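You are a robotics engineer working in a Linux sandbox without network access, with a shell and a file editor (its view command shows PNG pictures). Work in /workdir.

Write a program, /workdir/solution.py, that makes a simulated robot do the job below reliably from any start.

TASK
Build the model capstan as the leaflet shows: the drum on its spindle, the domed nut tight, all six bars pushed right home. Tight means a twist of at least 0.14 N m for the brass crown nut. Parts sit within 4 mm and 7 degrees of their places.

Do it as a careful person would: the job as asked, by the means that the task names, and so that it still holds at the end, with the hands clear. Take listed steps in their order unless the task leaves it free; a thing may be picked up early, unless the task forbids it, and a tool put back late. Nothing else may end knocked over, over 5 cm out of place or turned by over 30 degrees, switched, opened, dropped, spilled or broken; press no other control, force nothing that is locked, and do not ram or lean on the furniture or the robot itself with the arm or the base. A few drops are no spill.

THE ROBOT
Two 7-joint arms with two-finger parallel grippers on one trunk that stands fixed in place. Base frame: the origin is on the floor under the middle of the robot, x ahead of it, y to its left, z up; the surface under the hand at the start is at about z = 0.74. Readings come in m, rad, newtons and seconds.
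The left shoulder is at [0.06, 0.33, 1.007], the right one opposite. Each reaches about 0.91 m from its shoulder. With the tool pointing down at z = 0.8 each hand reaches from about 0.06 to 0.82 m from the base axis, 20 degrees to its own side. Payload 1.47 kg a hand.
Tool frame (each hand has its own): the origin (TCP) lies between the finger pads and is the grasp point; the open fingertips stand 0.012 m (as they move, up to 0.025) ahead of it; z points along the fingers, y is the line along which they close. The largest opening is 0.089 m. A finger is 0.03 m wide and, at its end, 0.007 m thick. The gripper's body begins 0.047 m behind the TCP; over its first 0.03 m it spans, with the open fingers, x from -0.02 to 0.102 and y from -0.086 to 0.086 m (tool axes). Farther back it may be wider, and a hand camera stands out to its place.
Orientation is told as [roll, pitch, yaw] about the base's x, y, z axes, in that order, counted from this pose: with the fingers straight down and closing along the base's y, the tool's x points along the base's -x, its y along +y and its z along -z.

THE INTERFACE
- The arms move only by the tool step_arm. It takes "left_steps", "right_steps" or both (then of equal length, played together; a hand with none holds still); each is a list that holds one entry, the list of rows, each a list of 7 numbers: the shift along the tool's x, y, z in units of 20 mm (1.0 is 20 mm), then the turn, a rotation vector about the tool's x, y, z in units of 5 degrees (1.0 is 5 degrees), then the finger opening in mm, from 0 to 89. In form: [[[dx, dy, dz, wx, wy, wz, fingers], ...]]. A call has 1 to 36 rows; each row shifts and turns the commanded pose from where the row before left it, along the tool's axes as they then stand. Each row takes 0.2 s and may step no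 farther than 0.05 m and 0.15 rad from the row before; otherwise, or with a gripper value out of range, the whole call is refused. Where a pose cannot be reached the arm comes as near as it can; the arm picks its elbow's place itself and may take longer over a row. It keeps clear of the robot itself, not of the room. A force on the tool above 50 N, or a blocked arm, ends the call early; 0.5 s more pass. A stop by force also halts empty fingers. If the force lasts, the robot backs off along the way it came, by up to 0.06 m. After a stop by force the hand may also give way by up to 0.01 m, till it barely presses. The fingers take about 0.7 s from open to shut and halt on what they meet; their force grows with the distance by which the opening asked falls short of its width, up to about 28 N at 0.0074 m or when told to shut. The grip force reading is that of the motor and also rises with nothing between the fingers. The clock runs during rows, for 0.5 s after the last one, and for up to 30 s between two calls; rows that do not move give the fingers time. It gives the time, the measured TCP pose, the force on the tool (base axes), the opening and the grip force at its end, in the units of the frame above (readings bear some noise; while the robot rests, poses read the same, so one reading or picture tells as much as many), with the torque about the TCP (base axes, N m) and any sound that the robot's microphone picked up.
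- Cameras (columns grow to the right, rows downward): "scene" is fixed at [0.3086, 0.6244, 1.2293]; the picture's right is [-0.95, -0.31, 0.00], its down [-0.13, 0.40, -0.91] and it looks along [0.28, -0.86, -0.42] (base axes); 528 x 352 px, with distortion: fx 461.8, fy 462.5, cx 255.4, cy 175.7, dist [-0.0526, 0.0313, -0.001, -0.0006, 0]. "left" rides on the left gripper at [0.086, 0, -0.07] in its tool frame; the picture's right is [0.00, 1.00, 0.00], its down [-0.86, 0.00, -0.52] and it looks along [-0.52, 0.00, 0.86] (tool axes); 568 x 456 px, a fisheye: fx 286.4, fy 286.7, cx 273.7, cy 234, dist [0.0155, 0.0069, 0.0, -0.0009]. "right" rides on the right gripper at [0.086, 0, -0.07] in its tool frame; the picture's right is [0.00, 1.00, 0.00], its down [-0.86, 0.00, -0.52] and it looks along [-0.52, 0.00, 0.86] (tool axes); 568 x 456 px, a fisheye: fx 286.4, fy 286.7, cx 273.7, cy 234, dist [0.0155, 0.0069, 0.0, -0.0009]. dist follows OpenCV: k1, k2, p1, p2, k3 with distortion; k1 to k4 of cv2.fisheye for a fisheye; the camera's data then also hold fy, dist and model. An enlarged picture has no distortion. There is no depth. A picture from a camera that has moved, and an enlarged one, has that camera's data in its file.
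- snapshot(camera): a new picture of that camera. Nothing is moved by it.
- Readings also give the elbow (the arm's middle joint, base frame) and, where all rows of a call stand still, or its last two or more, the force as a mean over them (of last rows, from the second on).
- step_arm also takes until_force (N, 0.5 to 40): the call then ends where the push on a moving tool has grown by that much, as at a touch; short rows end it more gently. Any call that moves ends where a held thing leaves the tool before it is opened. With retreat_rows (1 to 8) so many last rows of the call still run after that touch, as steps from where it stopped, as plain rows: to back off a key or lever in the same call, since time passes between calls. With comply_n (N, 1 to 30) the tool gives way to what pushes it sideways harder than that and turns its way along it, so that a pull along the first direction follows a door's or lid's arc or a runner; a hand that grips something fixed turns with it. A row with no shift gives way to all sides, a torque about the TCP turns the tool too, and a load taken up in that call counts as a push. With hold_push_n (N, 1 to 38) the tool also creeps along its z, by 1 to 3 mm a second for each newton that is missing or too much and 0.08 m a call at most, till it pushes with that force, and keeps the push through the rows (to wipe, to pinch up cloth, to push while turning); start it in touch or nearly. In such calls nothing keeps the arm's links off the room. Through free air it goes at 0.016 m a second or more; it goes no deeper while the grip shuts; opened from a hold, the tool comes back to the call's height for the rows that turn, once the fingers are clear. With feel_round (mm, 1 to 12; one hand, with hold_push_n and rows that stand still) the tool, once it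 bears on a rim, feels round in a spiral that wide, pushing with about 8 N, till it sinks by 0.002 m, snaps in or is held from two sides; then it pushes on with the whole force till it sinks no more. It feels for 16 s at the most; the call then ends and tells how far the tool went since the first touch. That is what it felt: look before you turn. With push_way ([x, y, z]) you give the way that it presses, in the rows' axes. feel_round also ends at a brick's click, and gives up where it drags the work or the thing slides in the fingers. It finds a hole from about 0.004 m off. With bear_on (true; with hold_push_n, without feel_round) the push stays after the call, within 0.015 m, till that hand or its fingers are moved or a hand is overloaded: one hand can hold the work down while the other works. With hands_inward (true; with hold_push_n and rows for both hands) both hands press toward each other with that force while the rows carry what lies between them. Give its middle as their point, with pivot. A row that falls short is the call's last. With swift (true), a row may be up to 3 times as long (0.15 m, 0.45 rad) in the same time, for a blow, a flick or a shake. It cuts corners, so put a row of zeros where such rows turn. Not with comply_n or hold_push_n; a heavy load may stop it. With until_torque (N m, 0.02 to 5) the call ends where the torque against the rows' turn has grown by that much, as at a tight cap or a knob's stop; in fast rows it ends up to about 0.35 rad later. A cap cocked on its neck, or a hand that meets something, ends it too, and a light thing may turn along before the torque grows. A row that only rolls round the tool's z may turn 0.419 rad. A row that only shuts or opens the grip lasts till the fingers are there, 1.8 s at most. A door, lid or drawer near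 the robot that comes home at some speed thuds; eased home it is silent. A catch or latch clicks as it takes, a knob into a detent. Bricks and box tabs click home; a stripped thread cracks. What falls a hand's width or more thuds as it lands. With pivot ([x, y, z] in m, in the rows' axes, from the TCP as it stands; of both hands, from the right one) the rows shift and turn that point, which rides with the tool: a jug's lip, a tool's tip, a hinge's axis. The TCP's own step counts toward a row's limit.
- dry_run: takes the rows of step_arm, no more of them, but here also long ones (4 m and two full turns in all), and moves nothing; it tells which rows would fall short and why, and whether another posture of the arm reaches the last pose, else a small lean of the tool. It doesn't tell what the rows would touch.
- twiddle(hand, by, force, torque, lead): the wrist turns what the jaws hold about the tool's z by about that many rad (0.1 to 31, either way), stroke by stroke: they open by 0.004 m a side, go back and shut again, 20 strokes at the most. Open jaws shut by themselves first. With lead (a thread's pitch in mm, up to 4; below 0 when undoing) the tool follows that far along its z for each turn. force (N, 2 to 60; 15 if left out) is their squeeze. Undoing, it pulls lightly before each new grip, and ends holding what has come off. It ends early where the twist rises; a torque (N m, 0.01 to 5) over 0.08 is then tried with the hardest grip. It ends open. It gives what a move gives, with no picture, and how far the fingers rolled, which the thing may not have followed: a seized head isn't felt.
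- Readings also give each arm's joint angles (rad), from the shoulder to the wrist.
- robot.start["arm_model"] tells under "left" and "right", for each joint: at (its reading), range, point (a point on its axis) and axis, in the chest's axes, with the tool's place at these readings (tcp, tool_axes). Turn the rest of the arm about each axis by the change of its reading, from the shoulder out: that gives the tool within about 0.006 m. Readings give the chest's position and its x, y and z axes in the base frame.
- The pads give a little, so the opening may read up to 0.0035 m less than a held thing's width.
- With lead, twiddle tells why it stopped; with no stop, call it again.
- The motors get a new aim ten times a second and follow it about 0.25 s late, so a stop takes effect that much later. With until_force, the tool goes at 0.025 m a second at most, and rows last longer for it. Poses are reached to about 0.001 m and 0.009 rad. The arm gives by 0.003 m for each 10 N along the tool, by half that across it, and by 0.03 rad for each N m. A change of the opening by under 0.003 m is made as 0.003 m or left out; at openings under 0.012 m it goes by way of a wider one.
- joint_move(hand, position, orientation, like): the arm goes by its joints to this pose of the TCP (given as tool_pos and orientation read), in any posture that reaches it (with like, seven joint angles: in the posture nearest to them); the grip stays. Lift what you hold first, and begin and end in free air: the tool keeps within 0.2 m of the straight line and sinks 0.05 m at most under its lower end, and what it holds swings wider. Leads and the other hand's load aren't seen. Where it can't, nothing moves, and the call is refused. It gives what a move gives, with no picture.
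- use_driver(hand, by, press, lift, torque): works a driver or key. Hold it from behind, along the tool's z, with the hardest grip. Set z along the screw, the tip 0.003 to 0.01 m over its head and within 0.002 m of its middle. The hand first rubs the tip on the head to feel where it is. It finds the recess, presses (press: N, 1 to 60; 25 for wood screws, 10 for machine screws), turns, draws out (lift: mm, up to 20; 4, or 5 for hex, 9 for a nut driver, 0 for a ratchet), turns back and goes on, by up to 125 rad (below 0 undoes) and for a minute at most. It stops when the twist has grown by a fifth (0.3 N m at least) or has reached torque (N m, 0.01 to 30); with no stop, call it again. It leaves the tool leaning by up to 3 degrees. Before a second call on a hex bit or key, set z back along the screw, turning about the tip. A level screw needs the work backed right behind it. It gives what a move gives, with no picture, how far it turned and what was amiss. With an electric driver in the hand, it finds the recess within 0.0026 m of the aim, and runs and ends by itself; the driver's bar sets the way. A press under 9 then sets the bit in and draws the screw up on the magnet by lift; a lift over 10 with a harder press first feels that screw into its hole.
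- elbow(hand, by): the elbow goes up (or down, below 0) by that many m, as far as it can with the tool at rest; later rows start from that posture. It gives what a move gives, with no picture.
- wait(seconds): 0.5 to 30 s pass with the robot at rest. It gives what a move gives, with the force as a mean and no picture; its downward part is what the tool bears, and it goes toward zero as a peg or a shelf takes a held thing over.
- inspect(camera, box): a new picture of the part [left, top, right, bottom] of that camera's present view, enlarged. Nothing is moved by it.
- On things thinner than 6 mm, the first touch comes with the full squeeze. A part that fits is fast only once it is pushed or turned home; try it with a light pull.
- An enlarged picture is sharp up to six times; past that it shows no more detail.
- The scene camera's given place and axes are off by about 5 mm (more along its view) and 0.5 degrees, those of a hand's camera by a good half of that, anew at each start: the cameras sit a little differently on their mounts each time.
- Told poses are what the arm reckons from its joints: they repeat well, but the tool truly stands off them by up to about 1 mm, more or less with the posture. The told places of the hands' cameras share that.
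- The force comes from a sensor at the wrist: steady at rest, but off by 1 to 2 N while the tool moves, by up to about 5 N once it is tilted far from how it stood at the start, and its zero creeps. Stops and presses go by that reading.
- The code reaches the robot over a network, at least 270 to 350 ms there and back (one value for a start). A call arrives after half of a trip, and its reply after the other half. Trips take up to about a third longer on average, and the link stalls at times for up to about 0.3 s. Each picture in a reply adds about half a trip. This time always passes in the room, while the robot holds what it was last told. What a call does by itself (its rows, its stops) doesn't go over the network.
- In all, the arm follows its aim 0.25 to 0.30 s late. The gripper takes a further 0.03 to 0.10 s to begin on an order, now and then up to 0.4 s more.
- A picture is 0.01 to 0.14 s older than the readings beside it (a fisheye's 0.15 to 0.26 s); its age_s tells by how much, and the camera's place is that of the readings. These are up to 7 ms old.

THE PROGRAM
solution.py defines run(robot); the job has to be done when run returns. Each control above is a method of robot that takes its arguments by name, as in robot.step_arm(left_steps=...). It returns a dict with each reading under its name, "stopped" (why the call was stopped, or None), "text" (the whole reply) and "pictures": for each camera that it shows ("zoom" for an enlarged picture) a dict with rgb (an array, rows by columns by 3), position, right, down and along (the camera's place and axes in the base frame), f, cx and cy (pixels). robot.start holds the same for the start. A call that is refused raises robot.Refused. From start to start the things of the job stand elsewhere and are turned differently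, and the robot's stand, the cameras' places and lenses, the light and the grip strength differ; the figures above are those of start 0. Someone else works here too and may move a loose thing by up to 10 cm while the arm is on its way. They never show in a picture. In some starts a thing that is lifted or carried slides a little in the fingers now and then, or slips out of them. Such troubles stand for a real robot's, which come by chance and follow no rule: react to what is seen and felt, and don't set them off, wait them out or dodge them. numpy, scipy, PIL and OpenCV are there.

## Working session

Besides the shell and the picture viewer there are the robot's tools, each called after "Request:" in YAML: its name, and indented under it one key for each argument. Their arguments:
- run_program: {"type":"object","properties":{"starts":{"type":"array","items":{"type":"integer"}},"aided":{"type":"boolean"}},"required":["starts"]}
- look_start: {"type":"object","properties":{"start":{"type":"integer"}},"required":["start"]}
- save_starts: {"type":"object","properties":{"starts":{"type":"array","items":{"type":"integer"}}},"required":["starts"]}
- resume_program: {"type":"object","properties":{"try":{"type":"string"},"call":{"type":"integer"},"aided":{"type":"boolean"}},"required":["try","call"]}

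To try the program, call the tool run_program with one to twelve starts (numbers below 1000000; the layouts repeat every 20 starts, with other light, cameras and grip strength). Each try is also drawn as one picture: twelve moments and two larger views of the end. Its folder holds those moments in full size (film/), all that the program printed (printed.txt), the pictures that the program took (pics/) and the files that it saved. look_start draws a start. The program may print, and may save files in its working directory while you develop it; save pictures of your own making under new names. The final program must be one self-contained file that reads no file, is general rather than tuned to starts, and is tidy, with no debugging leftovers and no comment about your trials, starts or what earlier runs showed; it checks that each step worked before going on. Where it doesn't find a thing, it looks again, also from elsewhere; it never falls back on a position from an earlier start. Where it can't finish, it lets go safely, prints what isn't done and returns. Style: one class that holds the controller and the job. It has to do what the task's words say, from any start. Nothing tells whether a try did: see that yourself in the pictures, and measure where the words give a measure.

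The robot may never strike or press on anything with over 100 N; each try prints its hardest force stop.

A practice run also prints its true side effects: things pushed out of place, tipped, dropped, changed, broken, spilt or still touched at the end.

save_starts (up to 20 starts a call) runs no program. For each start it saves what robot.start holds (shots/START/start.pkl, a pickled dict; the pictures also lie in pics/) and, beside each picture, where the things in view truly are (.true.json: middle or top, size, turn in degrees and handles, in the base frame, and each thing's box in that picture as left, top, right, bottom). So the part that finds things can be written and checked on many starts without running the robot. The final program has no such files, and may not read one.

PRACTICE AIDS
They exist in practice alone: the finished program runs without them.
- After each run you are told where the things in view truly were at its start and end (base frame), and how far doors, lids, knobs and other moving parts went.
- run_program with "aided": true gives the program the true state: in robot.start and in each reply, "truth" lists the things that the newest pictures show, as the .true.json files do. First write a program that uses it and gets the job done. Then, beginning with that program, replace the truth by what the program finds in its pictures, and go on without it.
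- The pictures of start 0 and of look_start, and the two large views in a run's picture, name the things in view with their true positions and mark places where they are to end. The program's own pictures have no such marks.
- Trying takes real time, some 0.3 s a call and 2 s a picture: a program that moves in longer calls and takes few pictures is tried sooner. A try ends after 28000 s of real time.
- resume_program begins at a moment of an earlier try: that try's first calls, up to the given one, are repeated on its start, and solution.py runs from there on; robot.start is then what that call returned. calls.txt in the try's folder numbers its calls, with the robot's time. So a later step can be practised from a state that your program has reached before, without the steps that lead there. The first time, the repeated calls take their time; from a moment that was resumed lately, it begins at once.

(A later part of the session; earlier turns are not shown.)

```bash
cd /workdir; wc -l dev/ctl.py; sed -n 1,420p dev/ctl.py
```

```text
1027 dev/ctl.py
"""Builds the model capstan: drum on the spindle, crown nut tight, six bars pushed home.

The left hand mounts the drum; the right hand does the nut and the bars, and turns the drum by
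each new bar to bring the next socket round. Parts are found by colour in the hand cameras' wide
pictures and then measured, on the table and in the fingers, by fitting their outlines to enlarged
pictures. A pose is a pair (position, axes) in the base frame; lengths are in m, angles in rad.
"""
import cv2
import numpy as np
from scipy.spatial.transform import Rotation

LEFT, RIGHT = "left", "right"
UP = np.array([0.0, 0.0, 1.0])
LEVEL = np.eye(3)
FINGERS_DOWN = np.diag([-1.0, 1.0, -1.0])
LIGHT, RED, YELLOW = np.eye(3)  # the channels of a view's colour maps
WOOD = YELLOW + 0.3 * LIGHT

SHOULDER = {LEFT: np.array([0.06, 0.33, 1.007]), RIGHT: np.array([0.06, -0.33, 1.007])}
ARM = 0.712  # from the shoulder to the wrist, nearly stretched
REACH = 0.703  # on the level, at the capstan's height, with the fingers straight down
POSTURE = {LEFT: [0.6, 0, 0, 1.9, 0, 1.2, -2.3], RIGHT: [0, 0, 0, 1.8, 0, 1.3, 1.5]}
LOOKOUTS = {  # x, y and yaw of the hand for wide pictures
    LEFT: [(0.48, 0.06, 0.2), (0.58, 0.10, 1.0), (0.36, 0.16, 0.2), (0.50, -0.05, 0.3)],
    RIGHT: [(0.55, -0.32, 1.57), (0.45, -0.10, 1.57), (0.40, -0.25, 0.6), (0.62, -0.15, 1.9),
            (0.42, -0.42, 1.2)],
}
PARKING = {LEFT: (0.34, 0.36, 0.7), RIGHT: (0.55, -0.32, 1.57)}
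LEAST_SWING = 0.35  # the least yaw of a hand from its arm's direction
WRIST = 0.24  # from the TCP back to the wrist
CLEAR = 0.90  # an empty hand at this height passes over everything on the table
HIGH = 1.0  # height of the hands at lookouts and when parked

TABLE = 0.74
DECK, DECK_HALF = TABLE + 0.025, 0.085
DISC_RADIUS = 0.0348
SEAT = TABLE + 0.029  # top of the black disc that the drum stands on
SPINDLE_TIP = TABLE + 0.116
DRUM_RADIUS, DRUM_HEIGHT = 0.0286, 0.076
SOCKET = SEAT + 0.0632  # height of the sockets' middles
SOCKET_MOUTH = 0.0277  # from the drum's axis
NUT_TIGHT = SEAT + DRUM_HEIGHT + 0.001  # underside of the nut when it is run down
NUT_TWIST = 0.22
BAR_HALF = 0.055
BAR_HOME = 0.066  # from the drum's axis to the middle of a bar that is right home
BAR_WIDTH, NUT_WIDTH = 0.01, 0.026
DROOP = 0.052  # how far a bar sags in its socket
SIXTH = np.pi / 3
SNUG, UNSURE, SLACK = 0.0014, 0.002, 0.0026  # how far off a bar may sit, on the level

# How far a guessed pose may be off: three shifts and three turns, in the thing's own axes.
STANDING = (0.01, 0.01, 0.0003, 0, 0, 0)
STANDING_ROUGHLY = (0.01, 0.01, 0.005, 0, 0, 0)
IN_SOCKET = (0.005, 0.003, 0, 0, 0, 0.03)
LYING = (0.01, 0.01, 0.006, 0, 0.01, 0.1)
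CAMERA_PLAY = (0.004, 0.004, 0.004, 0.002, 0.002, 0.002)

MAP_STEP = 0.002
MAP = np.stack(np.meshgrid(np.arange(0.16, 0.90, MAP_STEP), np.arange(-0.58, 0.40, MAP_STEP), [0.0],
                           indexing="ij"), -1)[:, :, 0]


def turn(vector):
    return Rotation.from_rotvec(vector).as_matrix()


def turn_between(first, second):
    """The rotation vector, in the first axes, that leads to the second axes."""
    return Rotation.from_matrix(first.T @ second).as_rotvec()


def tool_axes(yaw, pitch=0.0, roll=0.0):
    return Rotation.from_euler("xyz", [roll, pitch, yaw]).as_matrix() @ FINGERS_DOWN


def heading(angle):
    return np.array([np.cos(angle), np.sin(angle), 0.0])


def bearing(vector):
    return np.arctan2(vector[1], vector[0])


def span(vector):
    return np.hypot(vector[0], vector[1])


def at(point, z):
    return np.array([point[0], point[1], z])


def wrap(angle, period=2 * np.pi):
    return (angle + period / 2) % period - period / 2


def among(angle, sockets):
    return any(abs(wrap(angle - other)) < SIXTH / 2 for other in sockets)


def ramp(value, low, high):
    return np.clip((value - low) / (high - low), 0, 1)


def ring(radius, z, angles):
    return np.column_stack([radius * np.cos(angles), radius * np.sin(angles), np.full(len(angles), z)])


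def compose(outer, inner):
    return outer[0] + outer[1] @ inner[0], outer[1] @ inner[1]


def invert(pose):
    return -pose[1].T @ pose[0], pose[1].T


class CapstanBuilder:
    """The controller and the job. A step that goes wrong raises RuntimeError and is tried again."""

    def __init__(self, robot):
        self.robot = robot
        self.now = dict(robot.start)
        self.aim = {hand: self.pose(hand) for hand in SHOULDER}
        self.opening = {hand: 89.0 for hand in SHOULDER}
        self.mount_error = {hand: np.zeros(6) for hand in SHOULDER}
        self.calibrated = set()
        self.lens = {hand: self.as_view(hand, robot.start["pictures"][hand]) for hand in SHOULDER}
        self.in_hand = {}  # the pose of what a hand holds, in its tool frame
        self.picked_at = {}
        self.hanging = {hand: 0.0 for hand in SHOULDER}  # how far a held thing hangs below the fingertips
        self.axis = None  # the middle of the disc's top
        self.planks = 0.0
        self.nut_stopped = False
        self.squared = []  # the angles of the bars that were pushed home since the drum last turned

    # ---------------------------------------------------------------- pictures

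    def as_view(self, hand, picture):
        """A picture as maps of log brightness, redness and yellowness, with its camera."""
        rgb = np.log(cv2.GaussianBlur(picture["rgb"].astype(np.float32), (0, 0), 0.7) + 8)
        view = {
            "maps": np.dstack([rgb.mean(2), rgb[..., 0] - rgb[..., 1], rgb[..., 1] - rgb[..., 2]]),
            "eye": np.array(picture["position"]),
            "axes": np.column_stack([picture[name] for name in ("right", "down", "along")]),
            "focus": np.array([picture["f"], picture.get("fy", picture["f"])]),
            "middle": np.array([picture["cx"], picture["cy"]]),
            "fisheye": picture["dist"] if picture.get("model") == "fisheye" else None,
            "tool": self.pose(hand),
        }
        return self.remounted(view, self.mount_error[hand])

    @staticmethod
    def remounted(view, error):
        """The view with its camera shifted and turned on the hand by these six numbers."""
        axes = view["tool"][1]
        return {**view, "eye": view["eye"] + axes @ error[:3], "axes": turn(axes @ error[3:]) @ view["axes"]}

    @staticmethod
    def project(view, points):
        local = (points - view["eye"]) @ view["axes"]
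        if view["fisheye"] is None:
            scale = 1 / np.maximum(local[..., 2], 1e-4)
        else:
            radius = np.hypot(local[..., 0], local[..., 1]) + 1e-12
            angle = np.arctan2(radius, local[..., 2])
            scale = angle * np.polyval([*view["fisheye"][::-1], 1], angle ** 2) / radius
        return view["middle"] + view["focus"] * local[..., :2] * scale[..., None]

    @staticmethod
    def within(view, pixels):
        return np.all((pixels > 3) & (pixels < np.array(view["maps"].shape[1::-1]) - 4), axis=-1)

    @staticmethod
    def sample(maps, pixels):
        grid = pixels.astype(np.float32).reshape(len(pixels), -1, 2)
        values = cv2.remap(maps, grid, None, cv2.INTER_LINEAR, borderMode=cv2.BORDER_REPLICATE)
        return values.reshape(pixels.shape[:-1] + (3,))

    def look(self, hand):
        return self.as_view(hand, self.read(self.robot.snapshot(camera=hand))["pictures"][hand])

    def zoom(self, hand, outline, pose, margin=0.012):
        """An enlarged picture of the thing that is expected at this pose."""
        lens = self.lens[hand]
        place, axes = compose(compose(lens["tool"], invert(self.pose(hand))), pose)
        points = outline(axes.T @ (lens["eye"] - place))[0] @ axes.T + place
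        pixels = self.project(lens, points[:, None] + margin * np.vstack([LEVEL, -LEVEL])).reshape(-1, 2)
        size = np.array(lens["maps"].shape[1::-1])
        side = int(np.clip(np.ptp(pixels, axis=0).max(), 95, size.min()))
        corner = np.clip((pixels.min(0) + pixels.max(0) - side) / 2, 0, size - side).astype(int)
        reply = self.robot.inspect(camera=hand, box=[*corner.tolist(), *(corner + side).tolist()])
        return self.as_view(hand, self.read(reply)["pictures"]["zoom"])

    # ---------------------------------------------------------------- outlines
    # Given the eye's place in a part's own frame, an outline lists points on the part's visible
    # edges, a second point just along each edge, and the colour that is stronger on its left.

    @staticmethod
    def rim(eye, radius, z, colour, share=0.9):
        """The side of a circle round the z axis that faces the eye."""
        half = share * np.arccos(min(1.0, radius / max(span(eye), 1e-6)))
        angles = bearing(eye) + np.linspace(-half, half, 36)
        return np.array([ring(radius, z, angles), ring(radius, z, angles + 0.01), np.tile(colour, (36, 1))])

    @staticmethod
    def silhouette(eye, corners, colour, count):
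        """The border of the convex body with these corners."""
        rays = corners - eye
        ahead = rays.mean(0) / np.linalg.norm(rays.mean(0))
        right = np.cross(ahead, LEVEL[np.argmin(np.abs(ahead))])
        flat = rays @ np.column_stack([right, np.cross(ahead, right)]) / (rays @ ahead)[:, None]
        order = cv2.convexHull((1000 * flat).astype(np.float32), clockwise=True, returnPoints=False).ravel()
        order = np.append(order, order[0])
        way = np.append(0, np.cumsum(np.linalg.norm(np.diff(flat[order], axis=0), axis=1)))
        stops = (np.arange(count) + 0.5) / count
        points = [np.column_stack([np.interp(stops + step, way / way[-1], c) for c in corners[order].T])
                  for step in (0, 1e-4)]
        return np.array([*points, np.tile(colour, (count, 1))])

    def turned(self, eye, profile, colour, count=80):
        """The border of a convex body with this profile (radius, z) round the z axis."""
        angles = np.arange(48) * np.pi / 24
        return self.silhouette(eye, np.vstack([ring(*level, angles) for level in profile]), colour, count)

    def top_outline(self, eye):
        """The red top of the drum, which is all that shows from straight above."""
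        return self.turned(eye, [(0.0289, 0.0731), (0.0253, DRUM_HEIGHT)], RED)

    def head_outline(self, eye):
        bands = [self.rim(eye, DRUM_RADIUS, z, side * YELLOW)
                 for z, side in ((0.0526, 1), (0.0580, -1), (0.0678, 1), (0.0728, -1))]
        top = self.top_outline(eye)
        return np.hstack([*bands, top[:, top[0, :, :2] @ eye[:2] < 0]])

    def drum_outline(self, eye):
        return np.hstack([self.head_outline(eye), self.rim(eye, 0.0268, 0, -LIGHT)])

    def capstan_outline(self, eye):
        """The drum's head over the disc, as they stand when the drum is seated."""
        return np.hstack([self.head_outline(eye), self.rim(eye, DISC_RADIUS, DECK - SEAT, -LIGHT, 1.0)])

    def disc_outline(self, eye):
        return self.turned(eye, [(DISC_RADIUS, DECK - SEAT), (DISC_RADIUS, 0)], -LIGHT)

    def nut_outline(self, eye):
        dome = [(0.0131 * np.cos(a), 0.0084 + 0.0096 * np.sin(a)) for a in np.linspace(0, np.pi / 2, 10)]
        border = self.turned(eye, [(0.013, 0), *dome], YELLOW)
        border[2, border[0, :, 2] > 0.004] -= 0.5 * LIGHT
        return border

    def dome_outline(self, eye):
        """The nut on the spindle, where its knurl mirrors the drum and only the dome stands out."""
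        border = self.nut_outline(eye)
        border[2] = YELLOW - RED
        return border[:, border[0, :, 2] > 0.004]

    def bar_outline(self, eye):
        signs = np.array([(x, y, z) for x in (-1, 1) for y in (-1, 1) for z in (-1, 1)])
        corners = np.vstack([signs * (BAR_HALF - 0.002, 0.005, 0.005), signs * (BAR_HALF, 0.0039, 0.0038)])
        border = self.silhouette(eye, corners, WOOD, 120)
        ends = border[:, np.abs(border[0, :, 0]) > BAR_HALF - 0.0021]
        return np.hstack([border, ends, ends])

    def bar_end_outline(self, eye):
        """The outer end of a bar in the drum, which is seen against the table."""
        border = self.bar_outline(eye)
        return border[:, border[0, :, 0] < -0.02]

    # ---------------------------------------------------------------- fitting

    def lay(self, view, outline, pose):
        """The outline's points that fall in the picture, with pixel, normal and colour."""
        place, axes = pose
        points, onward, colours = outline(axes.T @ (view["eye"] - place))
        pixels = self.project(view, points @ axes.T + place)
        along = self.project(view, onward @ axes.T + place) - pixels
        normals = along[:, ::-1] * (1, -1) / (np.linalg.norm(along, axis=1)[:, None] + 1e-12)
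        seen = self.within(view, pixels)
        return points[seen], pixels[seen], normals[seen], colours[seen]

    def best_shift(self, view, pixels, normals, colours, reach):
        """The shift of a whole outline, within so many pixels, that meets the most edges."""
        step = max(2.0, reach / 14)
        maps = cv2.GaussianBlur(view["maps"], (0, 0), 0.6 * step)
        steps = np.arange(-int(reach / step), int(reach / step) + 1) * step
        shifts = np.stack(np.meshgrid(steps, steps), -1).reshape(-1, 2)
        left, right = [self.sample(maps, (pixels + side * step * normals)[:, None] + shifts) for side in (1, -1)]
        score = np.clip(np.einsum("nsc,nc->ns", left - right, colours), -0.1, 0.4).mean(0)
        return shifts[np.argmax(score - 0.02 * (shifts ** 2).sum(1) / reach ** 2)]

    def nearest_edges(self, view, pixels, normals, colours, reach):
        """For each point, the distance along its normal to the likeliest edge, and that edge's weight."""
        steps = np.arange(-reach - 4.0, reach + 5)
        lines = pixels[:, None] + steps[:, None] * normals[:, None]
        sideways = (normals[:, ::-1] * (2, -2))[:, None]
        values = sum(self.sample(view["maps"], lines + side * sideways) for side in (-1, 0, 1)) / 3
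        kernel = np.array([[-0.15, -0.4, -0.45, 0, 0.45, 0.4, 0.15]])
        slope = cv2.filter2D(np.einsum("nsc,nc->ns", values, colours), -1, kernel)[:, 3:-3]
        before, here, after, steps = slope[:, :-2], slope[:, 1:-1], slope[:, 2:], steps[4:-4]
        peaks = (here >= before) & (here > after) & (here > 0.05)
        best = np.arange(len(pixels)), np.argmax(peaks * np.abs(here) ** 0.5 * 0.5 ** (steps / reach) ** 2, 1)
        fine = 0.5 * (before - after)[best] / np.minimum((before - 2 * here + after)[best], -1e-6)
        return steps[best[1]] + np.clip(fine, -0.5, 0.5), peaks[best] * ramp(here[best], 0, 0.2)

    def fit(self, views, outline, pose, spread, search=0.012, mount_spread=(0,) * 6):
        """Fits an outline to pictures, from a guessed pose that may be off by about spread.

        spread holds three shifts and three turns in the part's axes; mount_spread frees the camera's
        place on the hand too. Returns the pose, the share of the outline that lies on edges, and the
        camera's correction.
        """
        spread = np.array([*spread, *mount_spread], float)
        free = np.diag(spread)[spread > 0]

        def state(guess):
            change = guess @ free
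            return compose(pose, (change[:3], turn(change[3:6]))), [self.remounted(v, change[6:]) for v in views]

        def misses(guess, marks):
            (place, axes), moved = state(guess)
            return np.concatenate([((self.project(view, points @ axes.T + place) - edges) * normals).sum(1)
                                   for view, (points, edges, normals) in zip(moved, marks)])

        guess, unit = np.zeros(len(free)), np.eye(len(free))
        for reach in (None, 10, 6, 4, 3):
            trial, moved = state(guess)
            marks, weights = [], []
            for view in moved:
                points, pixels, normals, colours = self.lay(view, outline, trial)
                if len(points) < 20:
                    return pose, 0.0, np.zeros(6)
                if reach:
                    offsets, weight = self.nearest_edges(view, pixels, normals, colours, reach)
                else:
                    wide = search * view["focus"][0] / np.linalg.norm(trial[0] - view["eye"])
                    offsets = normals @ self.best_shift(view, pixels, normals, colours, wide)
                    weight = np.full(len(points), 0.01)
                marks.append((points, pixels + offsets[:, None] * normals, normals))
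                weights.append(weight)
            weights, miss = np.concatenate(weights), misses(guess, marks)
            slopes = np.column_stack([(misses(guess + 1e-3 * e, marks) - miss) / 1e-3 for e in unit])
            step = np.zeros(len(free))
            for scale in (reach or 1e4) / np.arange(1, 5):
                trust = slopes.T * weights / (1 + ((miss + slopes @ step) / scale) ** 2) ** 2 / 4
                step = np.linalg.solve(trust @ slopes + unit, -trust @ miss - guess)
            guess = guess + step
        share = np.mean(weights * (np.abs(miss + slopes @ step) < 2))
        return state(guess)[0], share, (guess @ free)[6:]

    def socket_angle(self, view, axis):
        """The direction of the drum's sockets, modulo a sixth of a turn, and how plainly they show."""
        angles = bearing(view["eye"] - axis) + np.radians(np.arange(-70, 70, 0.25))
        wall = np.array([ring(SOCKET_MOUTH, SOCKET + z, angles) for z in np.linspace(-0.003, 0.003, 7)])
        light = self.sample(view["maps"], self.project(view, wall + at(axis, 0)))[..., 0].mean(0)
        rise = np.convolve(light, np.repeat([1, 0, -1], [8, 3, 8]) / 8, "same")
        rise[:10] = rise[-10:] = 0
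        half = int(np.degrees(np.arcsin(0.0055 / SOCKET_MOUTH)) * 4)
        edges = np.clip(np.roll(rise, -half), 0, 0.8) ** 0.5 * np.clip(-np.roll(rise, half), 0, 0.8) ** 0.5
        edges[:half] = edges[-half:] = 0
        score = np.bincount(np.arange(len(angles)) % 240, edges)
        score = np.convolve(np.tile(score, 3), np.ones(5) / 5, "same")[240:480]
        return angles[np.argmax(score)], score.max()

    # ---------------------------------------------------------------- finding

    def from_above(self, view, z):
        """A wide picture redrawn on the level z of the map, in colours relative to the table's."""
        pixels = self.project(view, MAP + z * UP)
        rays = (MAP + z * UP - view["eye"]) @ view["tool"][1]
        seen = self.within(view, pixels) & (rays[..., 2] > -0.45 * rays[..., 0])
        colours = self.sample(view["maps"], pixels)
        shown = colours[::4, ::4][seen[::4, ::4]]
        table = np.median(shown[shown[:, 0] >= np.median(shown[:, 0])], axis=0)
        return np.moveaxis((colours - table) * seen[..., None], -1, 0).astype(np.float32)

    @staticmethod
    def ring_mean(image, inner, outer):
        steps = np.arange(-int(outer / MAP_STEP), int(outer / MAP_STEP) + 1) * MAP_STEP
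        radius = np.hypot(*np.meshgrid(steps, steps))
        kernel = ((radius >= inner) & (radius <= outer)).astype(np.float32)
        return cv2.filter2D(image, -1, kernel / kernel.sum(), borderType=cv2.BORDER_CONSTANT)

    @staticmethod
    def peaks(score, least, apart, most):
        """The map cells where a score peaks, best first."""
        score, cells = score.copy(), []
        while score.max() > least and len(cells) < most:
            cells.append(np.unravel_index(np.argmax(score), score.shape))
            score[np.linalg.norm(MAP - MAP[cells[-1]], axis=-1) < apart] = least
        return cells

    def spot_base(self, view):
        """Places where a wooden deck surrounds something that is not wood."""
        light, red, yellow = self.from_above(view, SEAT)
        wood = ramp(yellow, 0.1, 0.22) * ramp(red, 0.5, 0.35) * ramp(light, -0.9, -0.6)
        score = (self.ring_mean(wood, 0.042, 0.08) - self.ring_mean(wood, 0, 0.03)
                 - 0.5 * self.ring_mean(wood, 0.12, 0.135))
        return [(at(MAP[cell], SEAT), LEVEL) for cell in self.peaks(score, 0.3, 0.06, 2)]

    def spot_drum(self, view, foot=TABLE):
        """Places of a round red top at the height of the standing drum's."""
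        red = ramp(self.from_above(view, foot + DRUM_HEIGHT)[1], 0.3, 0.5)
        score = self.ring_mean(red, 0, 0.026) - self.ring_mean(red, 0.033, 0.042)
        return [(at(MAP[cell], foot), LEVEL) for cell in self.peaks(score, 0.3, 0.04, 3)]

    def spot_nut(self, view):
        """Places of small round brass things."""
        _, red, yellow = self.from_above(view, TABLE + 0.009)
        brass = ramp(yellow - red, 0.15, 0.4) * ramp(yellow, 0.35, 0.6)
        score = self.ring_mean(brass, 0, 0.011) - self.ring_mean(brass, 0.019, 0.026)
        return [(at(MAP[cell], TABLE), LEVEL) for cell in self.peaks(score, 0.25, 0.025, 5)]

    def spot_bars(self, view):
        """Poses of pale wooden strips of a bar's length and width."""
        z = TABLE + 0.017
        light, _, yellow = self.from_above(view, z)
        wood = np.clip(yellow, -0.05, 0.4) + 0.3 * np.clip(light, -0.6, 0.3)
        side = int(np.hypot(*wood.shape))
        best, yaw = np.zeros_like(wood), np.zeros_like(wood)
        for degrees in range(0, 180, 5):
            warp = cv2.getRotationMatrix2D((wood.shape[1] / 2, wood.shape[0] / 2), degrees, 1)
```

```bash
cd /workdir; sed -n 420,760p dev/ctl.py
```

```text
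            warp = cv2.getRotationMatrix2D((wood.shape[1] / 2, wood.shape[0] / 2), degrees, 1)
            warp[:, 2] += (side - np.array(wood.shape[::-1])) / 2
            piece = cv2.blur(cv2.warpAffine(wood, warp, (side, side)), (13, 3))
            ridge = piece - np.maximum(np.roll(piece, 6, 0), np.roll(piece, -6, 0))
            parts = [np.roll(ridge, shift, 1) for shift in (-20, -7, 7, 20)]
            beyond = np.maximum(np.roll(ridge, 35, 1), np.roll(ridge, -35, 1)).clip(0)
            score = (np.mean(parts, 0) + np.min(parts, 0) - beyond) / 2
            score = cv2.warpAffine(score, warp, wood.shape[::-1], flags=cv2.INTER_LINEAR | cv2.WARP_INVERSE_MAP)
            yaw[score > best] = np.radians(90 - degrees)
            best = np.maximum(best, score)
        return [(at(MAP[cell], z), turn(yaw[cell] * UP)) for cell in self.peaks(best, 0.1, 0.03, 10)]

    def shine(self, view, nut):
        """How much the brightest spot on a nut outshines the rest: the crown nut is the polished one."""
        steps = np.linspace(-0.007, 0.007, 15)
        patch = np.stack([*np.meshgrid(steps, steps), np.full((15, 15), 0.011)], -1)
        light = self.sample(view["maps"], self.project(view, nut[0] + patch))[..., 0]
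        return np.percentile(light, 99) - np.median(light)

    def has_ends(self, view, bar):
        """Whether a strip is seen to end where a bar does: the bar rest's rails are as wide, but run on."""
        lengths = np.outer((-1, 1), BAR_HALF + np.linspace(0.008, 0.02, 5)).ravel()
        beyond = np.array([[(x, y, 0) for x in lengths] for y in (-0.012, 0, 0.012)])
        pixels = self.project(view, bar[0] + beyond @ bar[1].T)
        left, middle, right = self.sample(view["maps"], pixels) @ WOOD
        ridge = np.median((middle - (left + right) / 2).reshape(2, -1), axis=1)
        return self.within(view, pixels).all() and ridge.max() < 0.07

    def find_base(self, hand, view):
        for guess in self.spot_base(view):
            close = self.zoom(hand, self.capstan_outline, guess, 0.025)
            for outline in (self.capstan_outline, self.disc_outline):
                pose, share, _ = self.fit([close], outline, guess, STANDING_ROUGHLY, 0.025)
                if share > 0.55:
                    return at(pose[0], SEAT), LEVEL
        return None

    def find_drum(self, hand, view):
        for guess in self.spot_drum(view):
            close = self.zoom(hand, self.drum_outline, guess, 0.02)
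            pose, share, _ = self.fit([close], self.drum_outline, guess, STANDING_ROUGHLY, 0.02)
            if share > 0.45:
                return at(pose[0], TABLE), LEVEL
        return None

    def find_nut(self, hand, view):
        for guess in sorted(self.spot_nut(view), key=lambda nut: -self.shine(view, nut))[:3]:
            close = self.zoom(hand, self.nut_outline, guess)
            pose, share, _ = self.fit([close], self.nut_outline, guess, STANDING_ROUGHLY)
            if share > 0.6 and self.shine(close, pose) > 0.55:
                return at(pose[0], TABLE), LEVEL
        return None

    def find_bar(self, hand, view):
        best, least = None, 0.83
        for guess in self.spot_bars(view):
            ray = guess[0] - view["eye"]
            if span(view["eye"] + ray * (SOCKET - view["eye"][2]) / ray[2] - self.axis) > BAR_HOME + 0.03:
                pose, share, _ = self.fit([view], self.bar_outline, guess, LYING)
                if share > least and TABLE < pose[0][2] < DECK + 0.012 and self.has_ends(view, pose):
                    best, least = pose, share
        return best

    def find(self, hand, name, finder):
        """Looks for a thing from where the hand is, then from one lookout after another."""
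        for lookout in [None, *LOOKOUTS[hand]]:
            if lookout:
                self.travel(hand, (at(lookout, HIGH), tool_axes(lookout[2])))
            pose = finder(hand, self.look(hand))
            if pose is not None:
                return pose
        raise RuntimeError(f"the {name} is not in sight")

    def calibrate(self, hand, outline, pose):
        """Learns how the camera sits on the hand by looking at the drum from three sides."""
        if hand in self.calibrated:
            return pose
        views = []
        for swing in (0.6, 1.4, 2.2):
            self.travel(hand, (pose[0] + 0.135 * UP, tool_axes(self.outward(hand, pose[0]) + swing)))
            views.append(self.zoom(hand, outline, pose, 0.02))
        pose, share, error = self.fit(views, outline, pose, (0.01, 0.01, 0, 0, 0, 0), 0.02, CAMERA_PLAY)
        if share < 0.6:
            raise RuntimeError("the drum is not where it was seen")
        self.mount_error[hand] = error
        self.calibrated.add(hand)
        return pose

    def sight_base(self, hand, outline, station):
        """Measures the base from the pose station(), following it if it has been moved."""
        for _ in range(5):
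            self.travel(hand, station())
            view = self.zoom(hand, outline, (self.axis, LEVEL))
            (place, _), share, _ = self.fit([view], outline, (self.axis, LEVEL), STANDING)
            if share < 0.45:
                self.axis = self.find(hand, "base", self.find_base)[0]
                continue
            self.axis, moved = at(place, SEAT), span(place - self.axis)
            if moved < 0.008:
                return view
        raise RuntimeError("the base cannot be made out")

    def sight_held(self, hand, outline, spread, least):
        """Measures how a thing now sits in the fingers."""
        guess = self.held(hand)
        view = self.zoom(hand, outline, guess, 0.01)
        pose, share, _ = self.fit([view], outline, guess, spread)
        for tilt in (0.12, -0.12, 0.25, -0.25):
            if share < least + 0.15 and spread[4]:
                tilted = self.fit([view], outline, (guess[0], guess[1] @ turn([0, tilt, 0])), spread)
                pose, share = max((pose, share), tilted[:2], key=lambda result: result[1])
        if share < least:
            raise RuntimeError("it is not clear how the part sits in the fingers")
        self.in_hand[hand] = compose(invert(self.pose(hand)), pose)

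    def plank_angle(self, view):
        """The direction of the seams in the deck."""
        steps = np.arange(-0.075, 0.075, 0.0005)
        patch = np.stack([*np.meshgrid(steps, steps), np.full((len(steps),) * 2, DECK - SEAT)], -1)
        light = self.sample(view["maps"], self.project(view, self.axis + patch))[..., 0]
        slope = cv2.Sobel(light, -1, 1, 0) + 1j * cv2.Sobel(light, -1, 0, 1)
        radius = np.hypot(patch[..., 0], patch[..., 1])
        slope = slope[(radius > 0.05) & (radius < 0.075)]
        return np.angle(np.sum(slope ** 2 / (np.abs(slope) ** 2 + 0.3))) / 2 + np.pi / 2

    def survey_bars(self):
        """Looks down on the capstan. Lists the angle of each filled socket and how far off its bar sits."""
        def station():
            yaw = self.outward(RIGHT, self.axis) + 1.65
            return at(self.axis + 0.06 * heading(yaw), 0.96), tool_axes(yaw, 0.3)

        self.sight_base(RIGHT, self.top_outline, station)
        view = self.zoom(RIGHT, lambda eye: self.turned(eye, [(0.125, SOCKET - SEAT)], RED), (self.axis, LEVEL))
        self.planks = self.plank_angle(view)
        angles = np.radians(np.arange(0, 360, 0.5))
        spokes = np.array([ring(radius, SOCKET, angles) for radius in np.linspace(0.095, 0.115, 8)])
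        wood = (self.sample(view["maps"], self.project(view, at(self.axis, 0) + spokes)) @ WOOD).mean(0)
        ridge = np.clip(wood - np.maximum(np.roll(wood, 11), np.roll(wood, -11)), 0, 0.3)
        score = sum(np.roll(ridge, shift) for shift in range(-4, 5)).reshape(6, -1).sum(0)
        seen = []
        for angle in angles[np.argmax(score)] + SIXTH * np.arange(6):
            guess = self.bar_pose(angle, BAR_HOME, DROOP)
            (place, axes), share, _ = self.fit([view], self.bar_end_outline, guess, IN_SOCKET, 0.008)
            if share > 0.48 and abs(axes[:, 1] @ (place - self.axis)) < 0.004:
                seen.append((angle, place, share, bearing(self.axis - place - (BAR_HOME - 0.02) * axes[:, 0])))
        drum = np.angle(sum(share ** 4 * np.exp(6j * root) for _, _, share, root in seen)) / 6
        bars = []
        for angle, place, share, _ in seen:
            angle += wrap(drum - angle, SIXTH)
            bars.append((angle, span(place - self.bar_pose(angle, BAR_HOME)[0]) if share > 0.85 else UNSURE))
        return bars

    # ---------------------------------------------------------------- motion

    def read(self, reply):
        self.now.update(reply)
        return reply

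    def pose(self, hand):
        roll, pitch, yaw = self.now[hand + "_orientation"]
        return np.array(self.now[hand + "_tool_pos"]), tool_axes(yaw, pitch, roll)

    def off_by(self, hand, pose):
        """How far the hand is from a pose, with a turn counted at a finger's length."""
        place, axes = self.pose(hand)
        return max(np.linalg.norm(place - pose[0]), 0.06 * np.linalg.norm(turn_between(axes, pose[1])))

    @staticmethod
    def outward(hand, point):
        return bearing(point - SHOULDER[hand])

    def reachable(self, hand, pose):
        """A pose of the hand, brought toward the shoulder if the arm is too short for it."""
        wrist = pose[0] - WRIST * pose[1][:, 2] - SHOULDER[hand]
        beyond = span(wrist) - np.sqrt(ARM ** 2 - wrist[2] ** 2)
        return pose[0] - max(0, beyond) * heading(bearing(wrist)), pose[1]

    def swing(self, hand, pose):
        """The hand's yaw from the arm's own direction. The wrist cannot pass through zero."""
        return (bearing(-pose[1][:, 0]) - self.outward(hand, pose[0])) % (2 * np.pi)

    def follow(self, hand, poses, **feel):
        """Steps through poses. Returns why a feeling move stopped, or None if it ran to its end."""
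        for first in range(0, len(poses), 36):
            rows = []
            for pose in poses[first:first + 36]:
                shift, spin = compose(invert(self.aim[hand]), pose)
                rows.append([*(shift / 0.02).tolist(), *(np.degrees(turn_between(LEVEL, spin)) / 5).tolist(),
                             float(self.opening[hand])])
                self.aim[hand] = pose
            reply = self.read(self.robot.step_arm(**{hand + "_steps": [rows]}, **feel))
            astray = self.off_by(hand, self.aim[hand]) > 0.004
            if reply["stopped"] or astray or "hold_push_n" in feel:
                self.aim[hand] = self.pose(hand)
            if hand in self.in_hand and self.now[hand + "_width"] < 0.004:
                del self.in_hand[hand]
                raise RuntimeError("the part slipped out of the fingers")
            if feel and (reply["stopped"] or "hold_push_n" in feel):
                return reply["stopped"]
            if reply["stopped"] or astray:
                raise RuntimeError(reply["stopped"] or f"the {hand} hand did not get where it was sent")
        return None

    @staticmethod
    def line(start, end, step, eased=True):
        spin = turn_between(start[1], end[1])
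        count = int(max(np.linalg.norm(end[0] - start[0]) / step, np.linalg.norm(spin) / 0.09)) + 1
        shares = np.arange(1, count + 1) / count
        if eased:
            shares = (1 - np.cos(np.pi * shares)) / 2
        return [(start[0] + share * (end[0] - start[0]), start[1] @ turn(share * spin)) for share in shares]

    def go(self, hand, *way, step=0.012):
        way = [self.aim[hand], *way]
        self.follow(hand, [pose for leg in zip(way, way[1:]) for pose in self.line(*leg, step)] + way[-1:])

    def settle(self, hand, pose):
        """Goes to a pose in free air and takes out what the arm is still off."""
        self.go(hand, pose)
        for _ in range(3):
            if self.off_by(hand, pose) > 0.00035:
                self.aim[hand] = self.pose(hand)
                self.go(hand, pose)

    def touch(self, hand, pose, force, step=0.004):
        """Moves toward a pose till something pushes back. Returns whether it did."""
        return bool(self.follow(hand, self.line(self.aim[hand], pose, step, eased=False), until_force=force))

    def travel(self, hand, pose):
        """Goes up, across on the robot's side of the table, away from the leaflets, and down."""
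        start = self.aim[hand]
        clear = CLEAR + self.hanging[hand] * (hand in self.in_hand)
        ends = [at(end[0], max(end[0][2], clear)) for end in (start, pose)]
        near, far = sorted(ends, key=lambda end: end[0])
        corner = (near + far) / 2
        if span(far - near) > 0.12:
            corner = np.array([near[0], far[1], max(near[2], far[2])])
        before, after = [self.swing(hand, end) + self.outward(hand, end[0]) for end in (start, pose)]
        way = [(ends[0], start[1]), (corner, turn((after - before) / 2 * UP) @ start[1]), (ends[1], pose[1]), pose]
        self.go(hand, *[self.reachable(hand, stop) for stop in way], step=0.018 if hand in self.in_hand else 0.028)

    def fingers(self, hand, opening):
        self.opening[hand] = opening
        self.follow(hand, [self.aim[hand]] * 3)
        return self.now[hand + "_width"]

    def park(self, hand):
        self.aim[hand] = self.pose(hand)
        self.travel(hand, (at(PARKING[hand], HIGH), tool_axes(PARKING[hand][2])))

    def take_posture(self, hand):
        """Brings an arm to its first lookout with the wrist wound the way that the job needs."""
        x, y, yaw = LOOKOUTS[hand][0]
        self.read(self.robot.joint_move(hand=hand, position=[x, y, HIGH], orientation=[0.0, 0.0, yaw],
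                                        like=POSTURE[hand]))
        self.aim[hand] = self.pose(hand)
        return self.off_by(hand, (at((x, y), HIGH), tool_axes(yaw))) < 0.01

    # ---------------------------------------------------------------- handling

    def held(self, hand):
        return compose(self.pose(hand), self.in_hand[hand])

    def holding_at(self, hand, pose):
        """The pose of the hand that puts what it holds at this pose."""
        return compose(pose, invert(self.in_hand[hand]))

    def leaned(self, hand, place, axes):
        """A pose of the hand, with the wrist leaned toward the shoulder as far as reach demands."""
        beyond = span(place - WRIST * axes[:, 2] - SHOULDER[hand]) - REACH
        sideways = heading(self.outward(hand, place) - np.pi / 2)
        return place, turn(np.arcsin(np.clip(beyond / WRIST, 0, 0.7)) * sideways) @ axes

    def room(self, pose, opening):
        """How far the fingers and the gripper's body would be from the base and from loose things."""
        half = opening / 2000
        fingers = [(x, side * (half + out), z) for x in (-0.015, 0.015) for side in (-1, 1)
                   for out, z in ((0, 0.025), (0.008, 0.025), (0.015, 0), (0.035, -0.02), (0.042, -0.047))]
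        body = [(x, y, -0.047) for x in (-0.02, 0.02, 0.06, 0.105) for y in (-0.05, 0, 0.05)]
        points = pose[0] + np.array(fingers + body) @ pose[1].T
        out = np.linalg.norm((points - self.axis)[:, :2], axis=1)
        gaps = [np.maximum(out - 1.3 * DECK_HALF, points[:, 2] - DECK),
                np.maximum(out - DRUM_RADIUS, points[:, 2] - SPINDLE_TIP)]
        return np.min(gaps)

    def roomiest(self, grasps, opening):
        """The first of these poses that leaves the hand room, or else the one that leaves the most."""
        return max(grasps, key=lambda pose: min(self.room(pose, opening), 0.015))

    def drum_grasp(self, drum):
        """The hand leans back by as much as it will need to reach over the spindle."""
        place = drum[0] + (DRUM_HEIGHT - 0.01) * UP
        lean = np.clip((span(self.axis - SHOULDER[LEFT]) - 0.63) / 0.2, 0.5, 0.85)
        yaws = self.outward(LEFT, place) + np.arange(0.55, 2.5, 0.2)
        return self.roomiest([self.leaned(LEFT, place, tool_axes(yaw, -lean)) for yaw in yaws], 89)

    def nut_grasp(self, nut):
        place = nut[0] + 0.0275 * UP
        yaws = self.outward(RIGHT, place) + np.array([1.2, 1.6, 0.8, 2.0, 2.4, 0.45, 2.8, 3.2])
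        return self.roomiest([self.leaned(RIGHT, place, tool_axes(yaw)) for yaw in yaws], 45)

    def bar_grasp(self, bar):
        yaw = self.outward(RIGHT, bar[0]) + LEAST_SWING
        place, axes = self.leaned(RIGHT, bar[0], tool_axes(yaw + (bearing(bar[1][:, 0]) - yaw) % np.pi))
        return place - max(0.015, TABLE + 0.0275 - place[2]) * axes[:, 2], axes

    def grip(self, hand, pose, opening, width):
        """Comes in along the fingers from a little way off and shuts them on a thing of this width."""
        self.opening[hand] = opening
        self.settle(hand, compose(pose, (-0.03 * UP, LEVEL)))
        if self.touch(hand, pose, 6):
            raise RuntimeError("the fingers met something on their way in")
        if abs(self.fingers(hand, 0) - width) > 0.004:
            raise RuntimeError("the fingers did not shut on the part")

    def close_up(self, hand, outline, pose, spread, grasp, least):
        """Measures a thing from just over the place where it is to be gripped. Returns view and pose."""
        self.opening[hand] = 89 if hand == LEFT else 50
        self.travel(hand, compose(grasp(pose), (-(0.07 if hand == LEFT else 0.05) * UP, LEVEL)))
        view = self.zoom(hand, outline, pose, 0.025)
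        pose, share, _ = self.fit([view], outline, pose, spread)
        if share < least:
            raise RuntimeError("the part is no longer where it was seen")
        return view, pose

    def pick(self, hand, pose, grasp, opening, width):
        """Grips the thing at this pose and notes how it sits in the fingers."""
        self.grip(hand, grasp(pose), opening, width)
        place, axes = compose(invert(self.pose(hand)), pose)
        tilt = np.arctan2(-axes[0, 2], -axes[2, 2])
        self.in_hand[hand] = place * (1, 0, 1), turn([0, tilt, 0]) @ FINGERS_DOWN
        self.picked_at[hand] = self.held(hand)
        self.hanging[hand] = self.pose(hand)[0][2] - pose[0][2] - 0.02

    def let_go(self, hand):
        """Opens the fingers a little and draws them back."""
        self.in_hand.pop(hand, None)
        if self.opening[hand] == 0:
            self.fingers(hand, min(89, 1000 * self.now[hand + "_width"] + 16))
        if self.aim[hand][0][2] < CLEAR:
            place, axes = compose(self.aim[hand], (-0.03 * UP, LEVEL))
```

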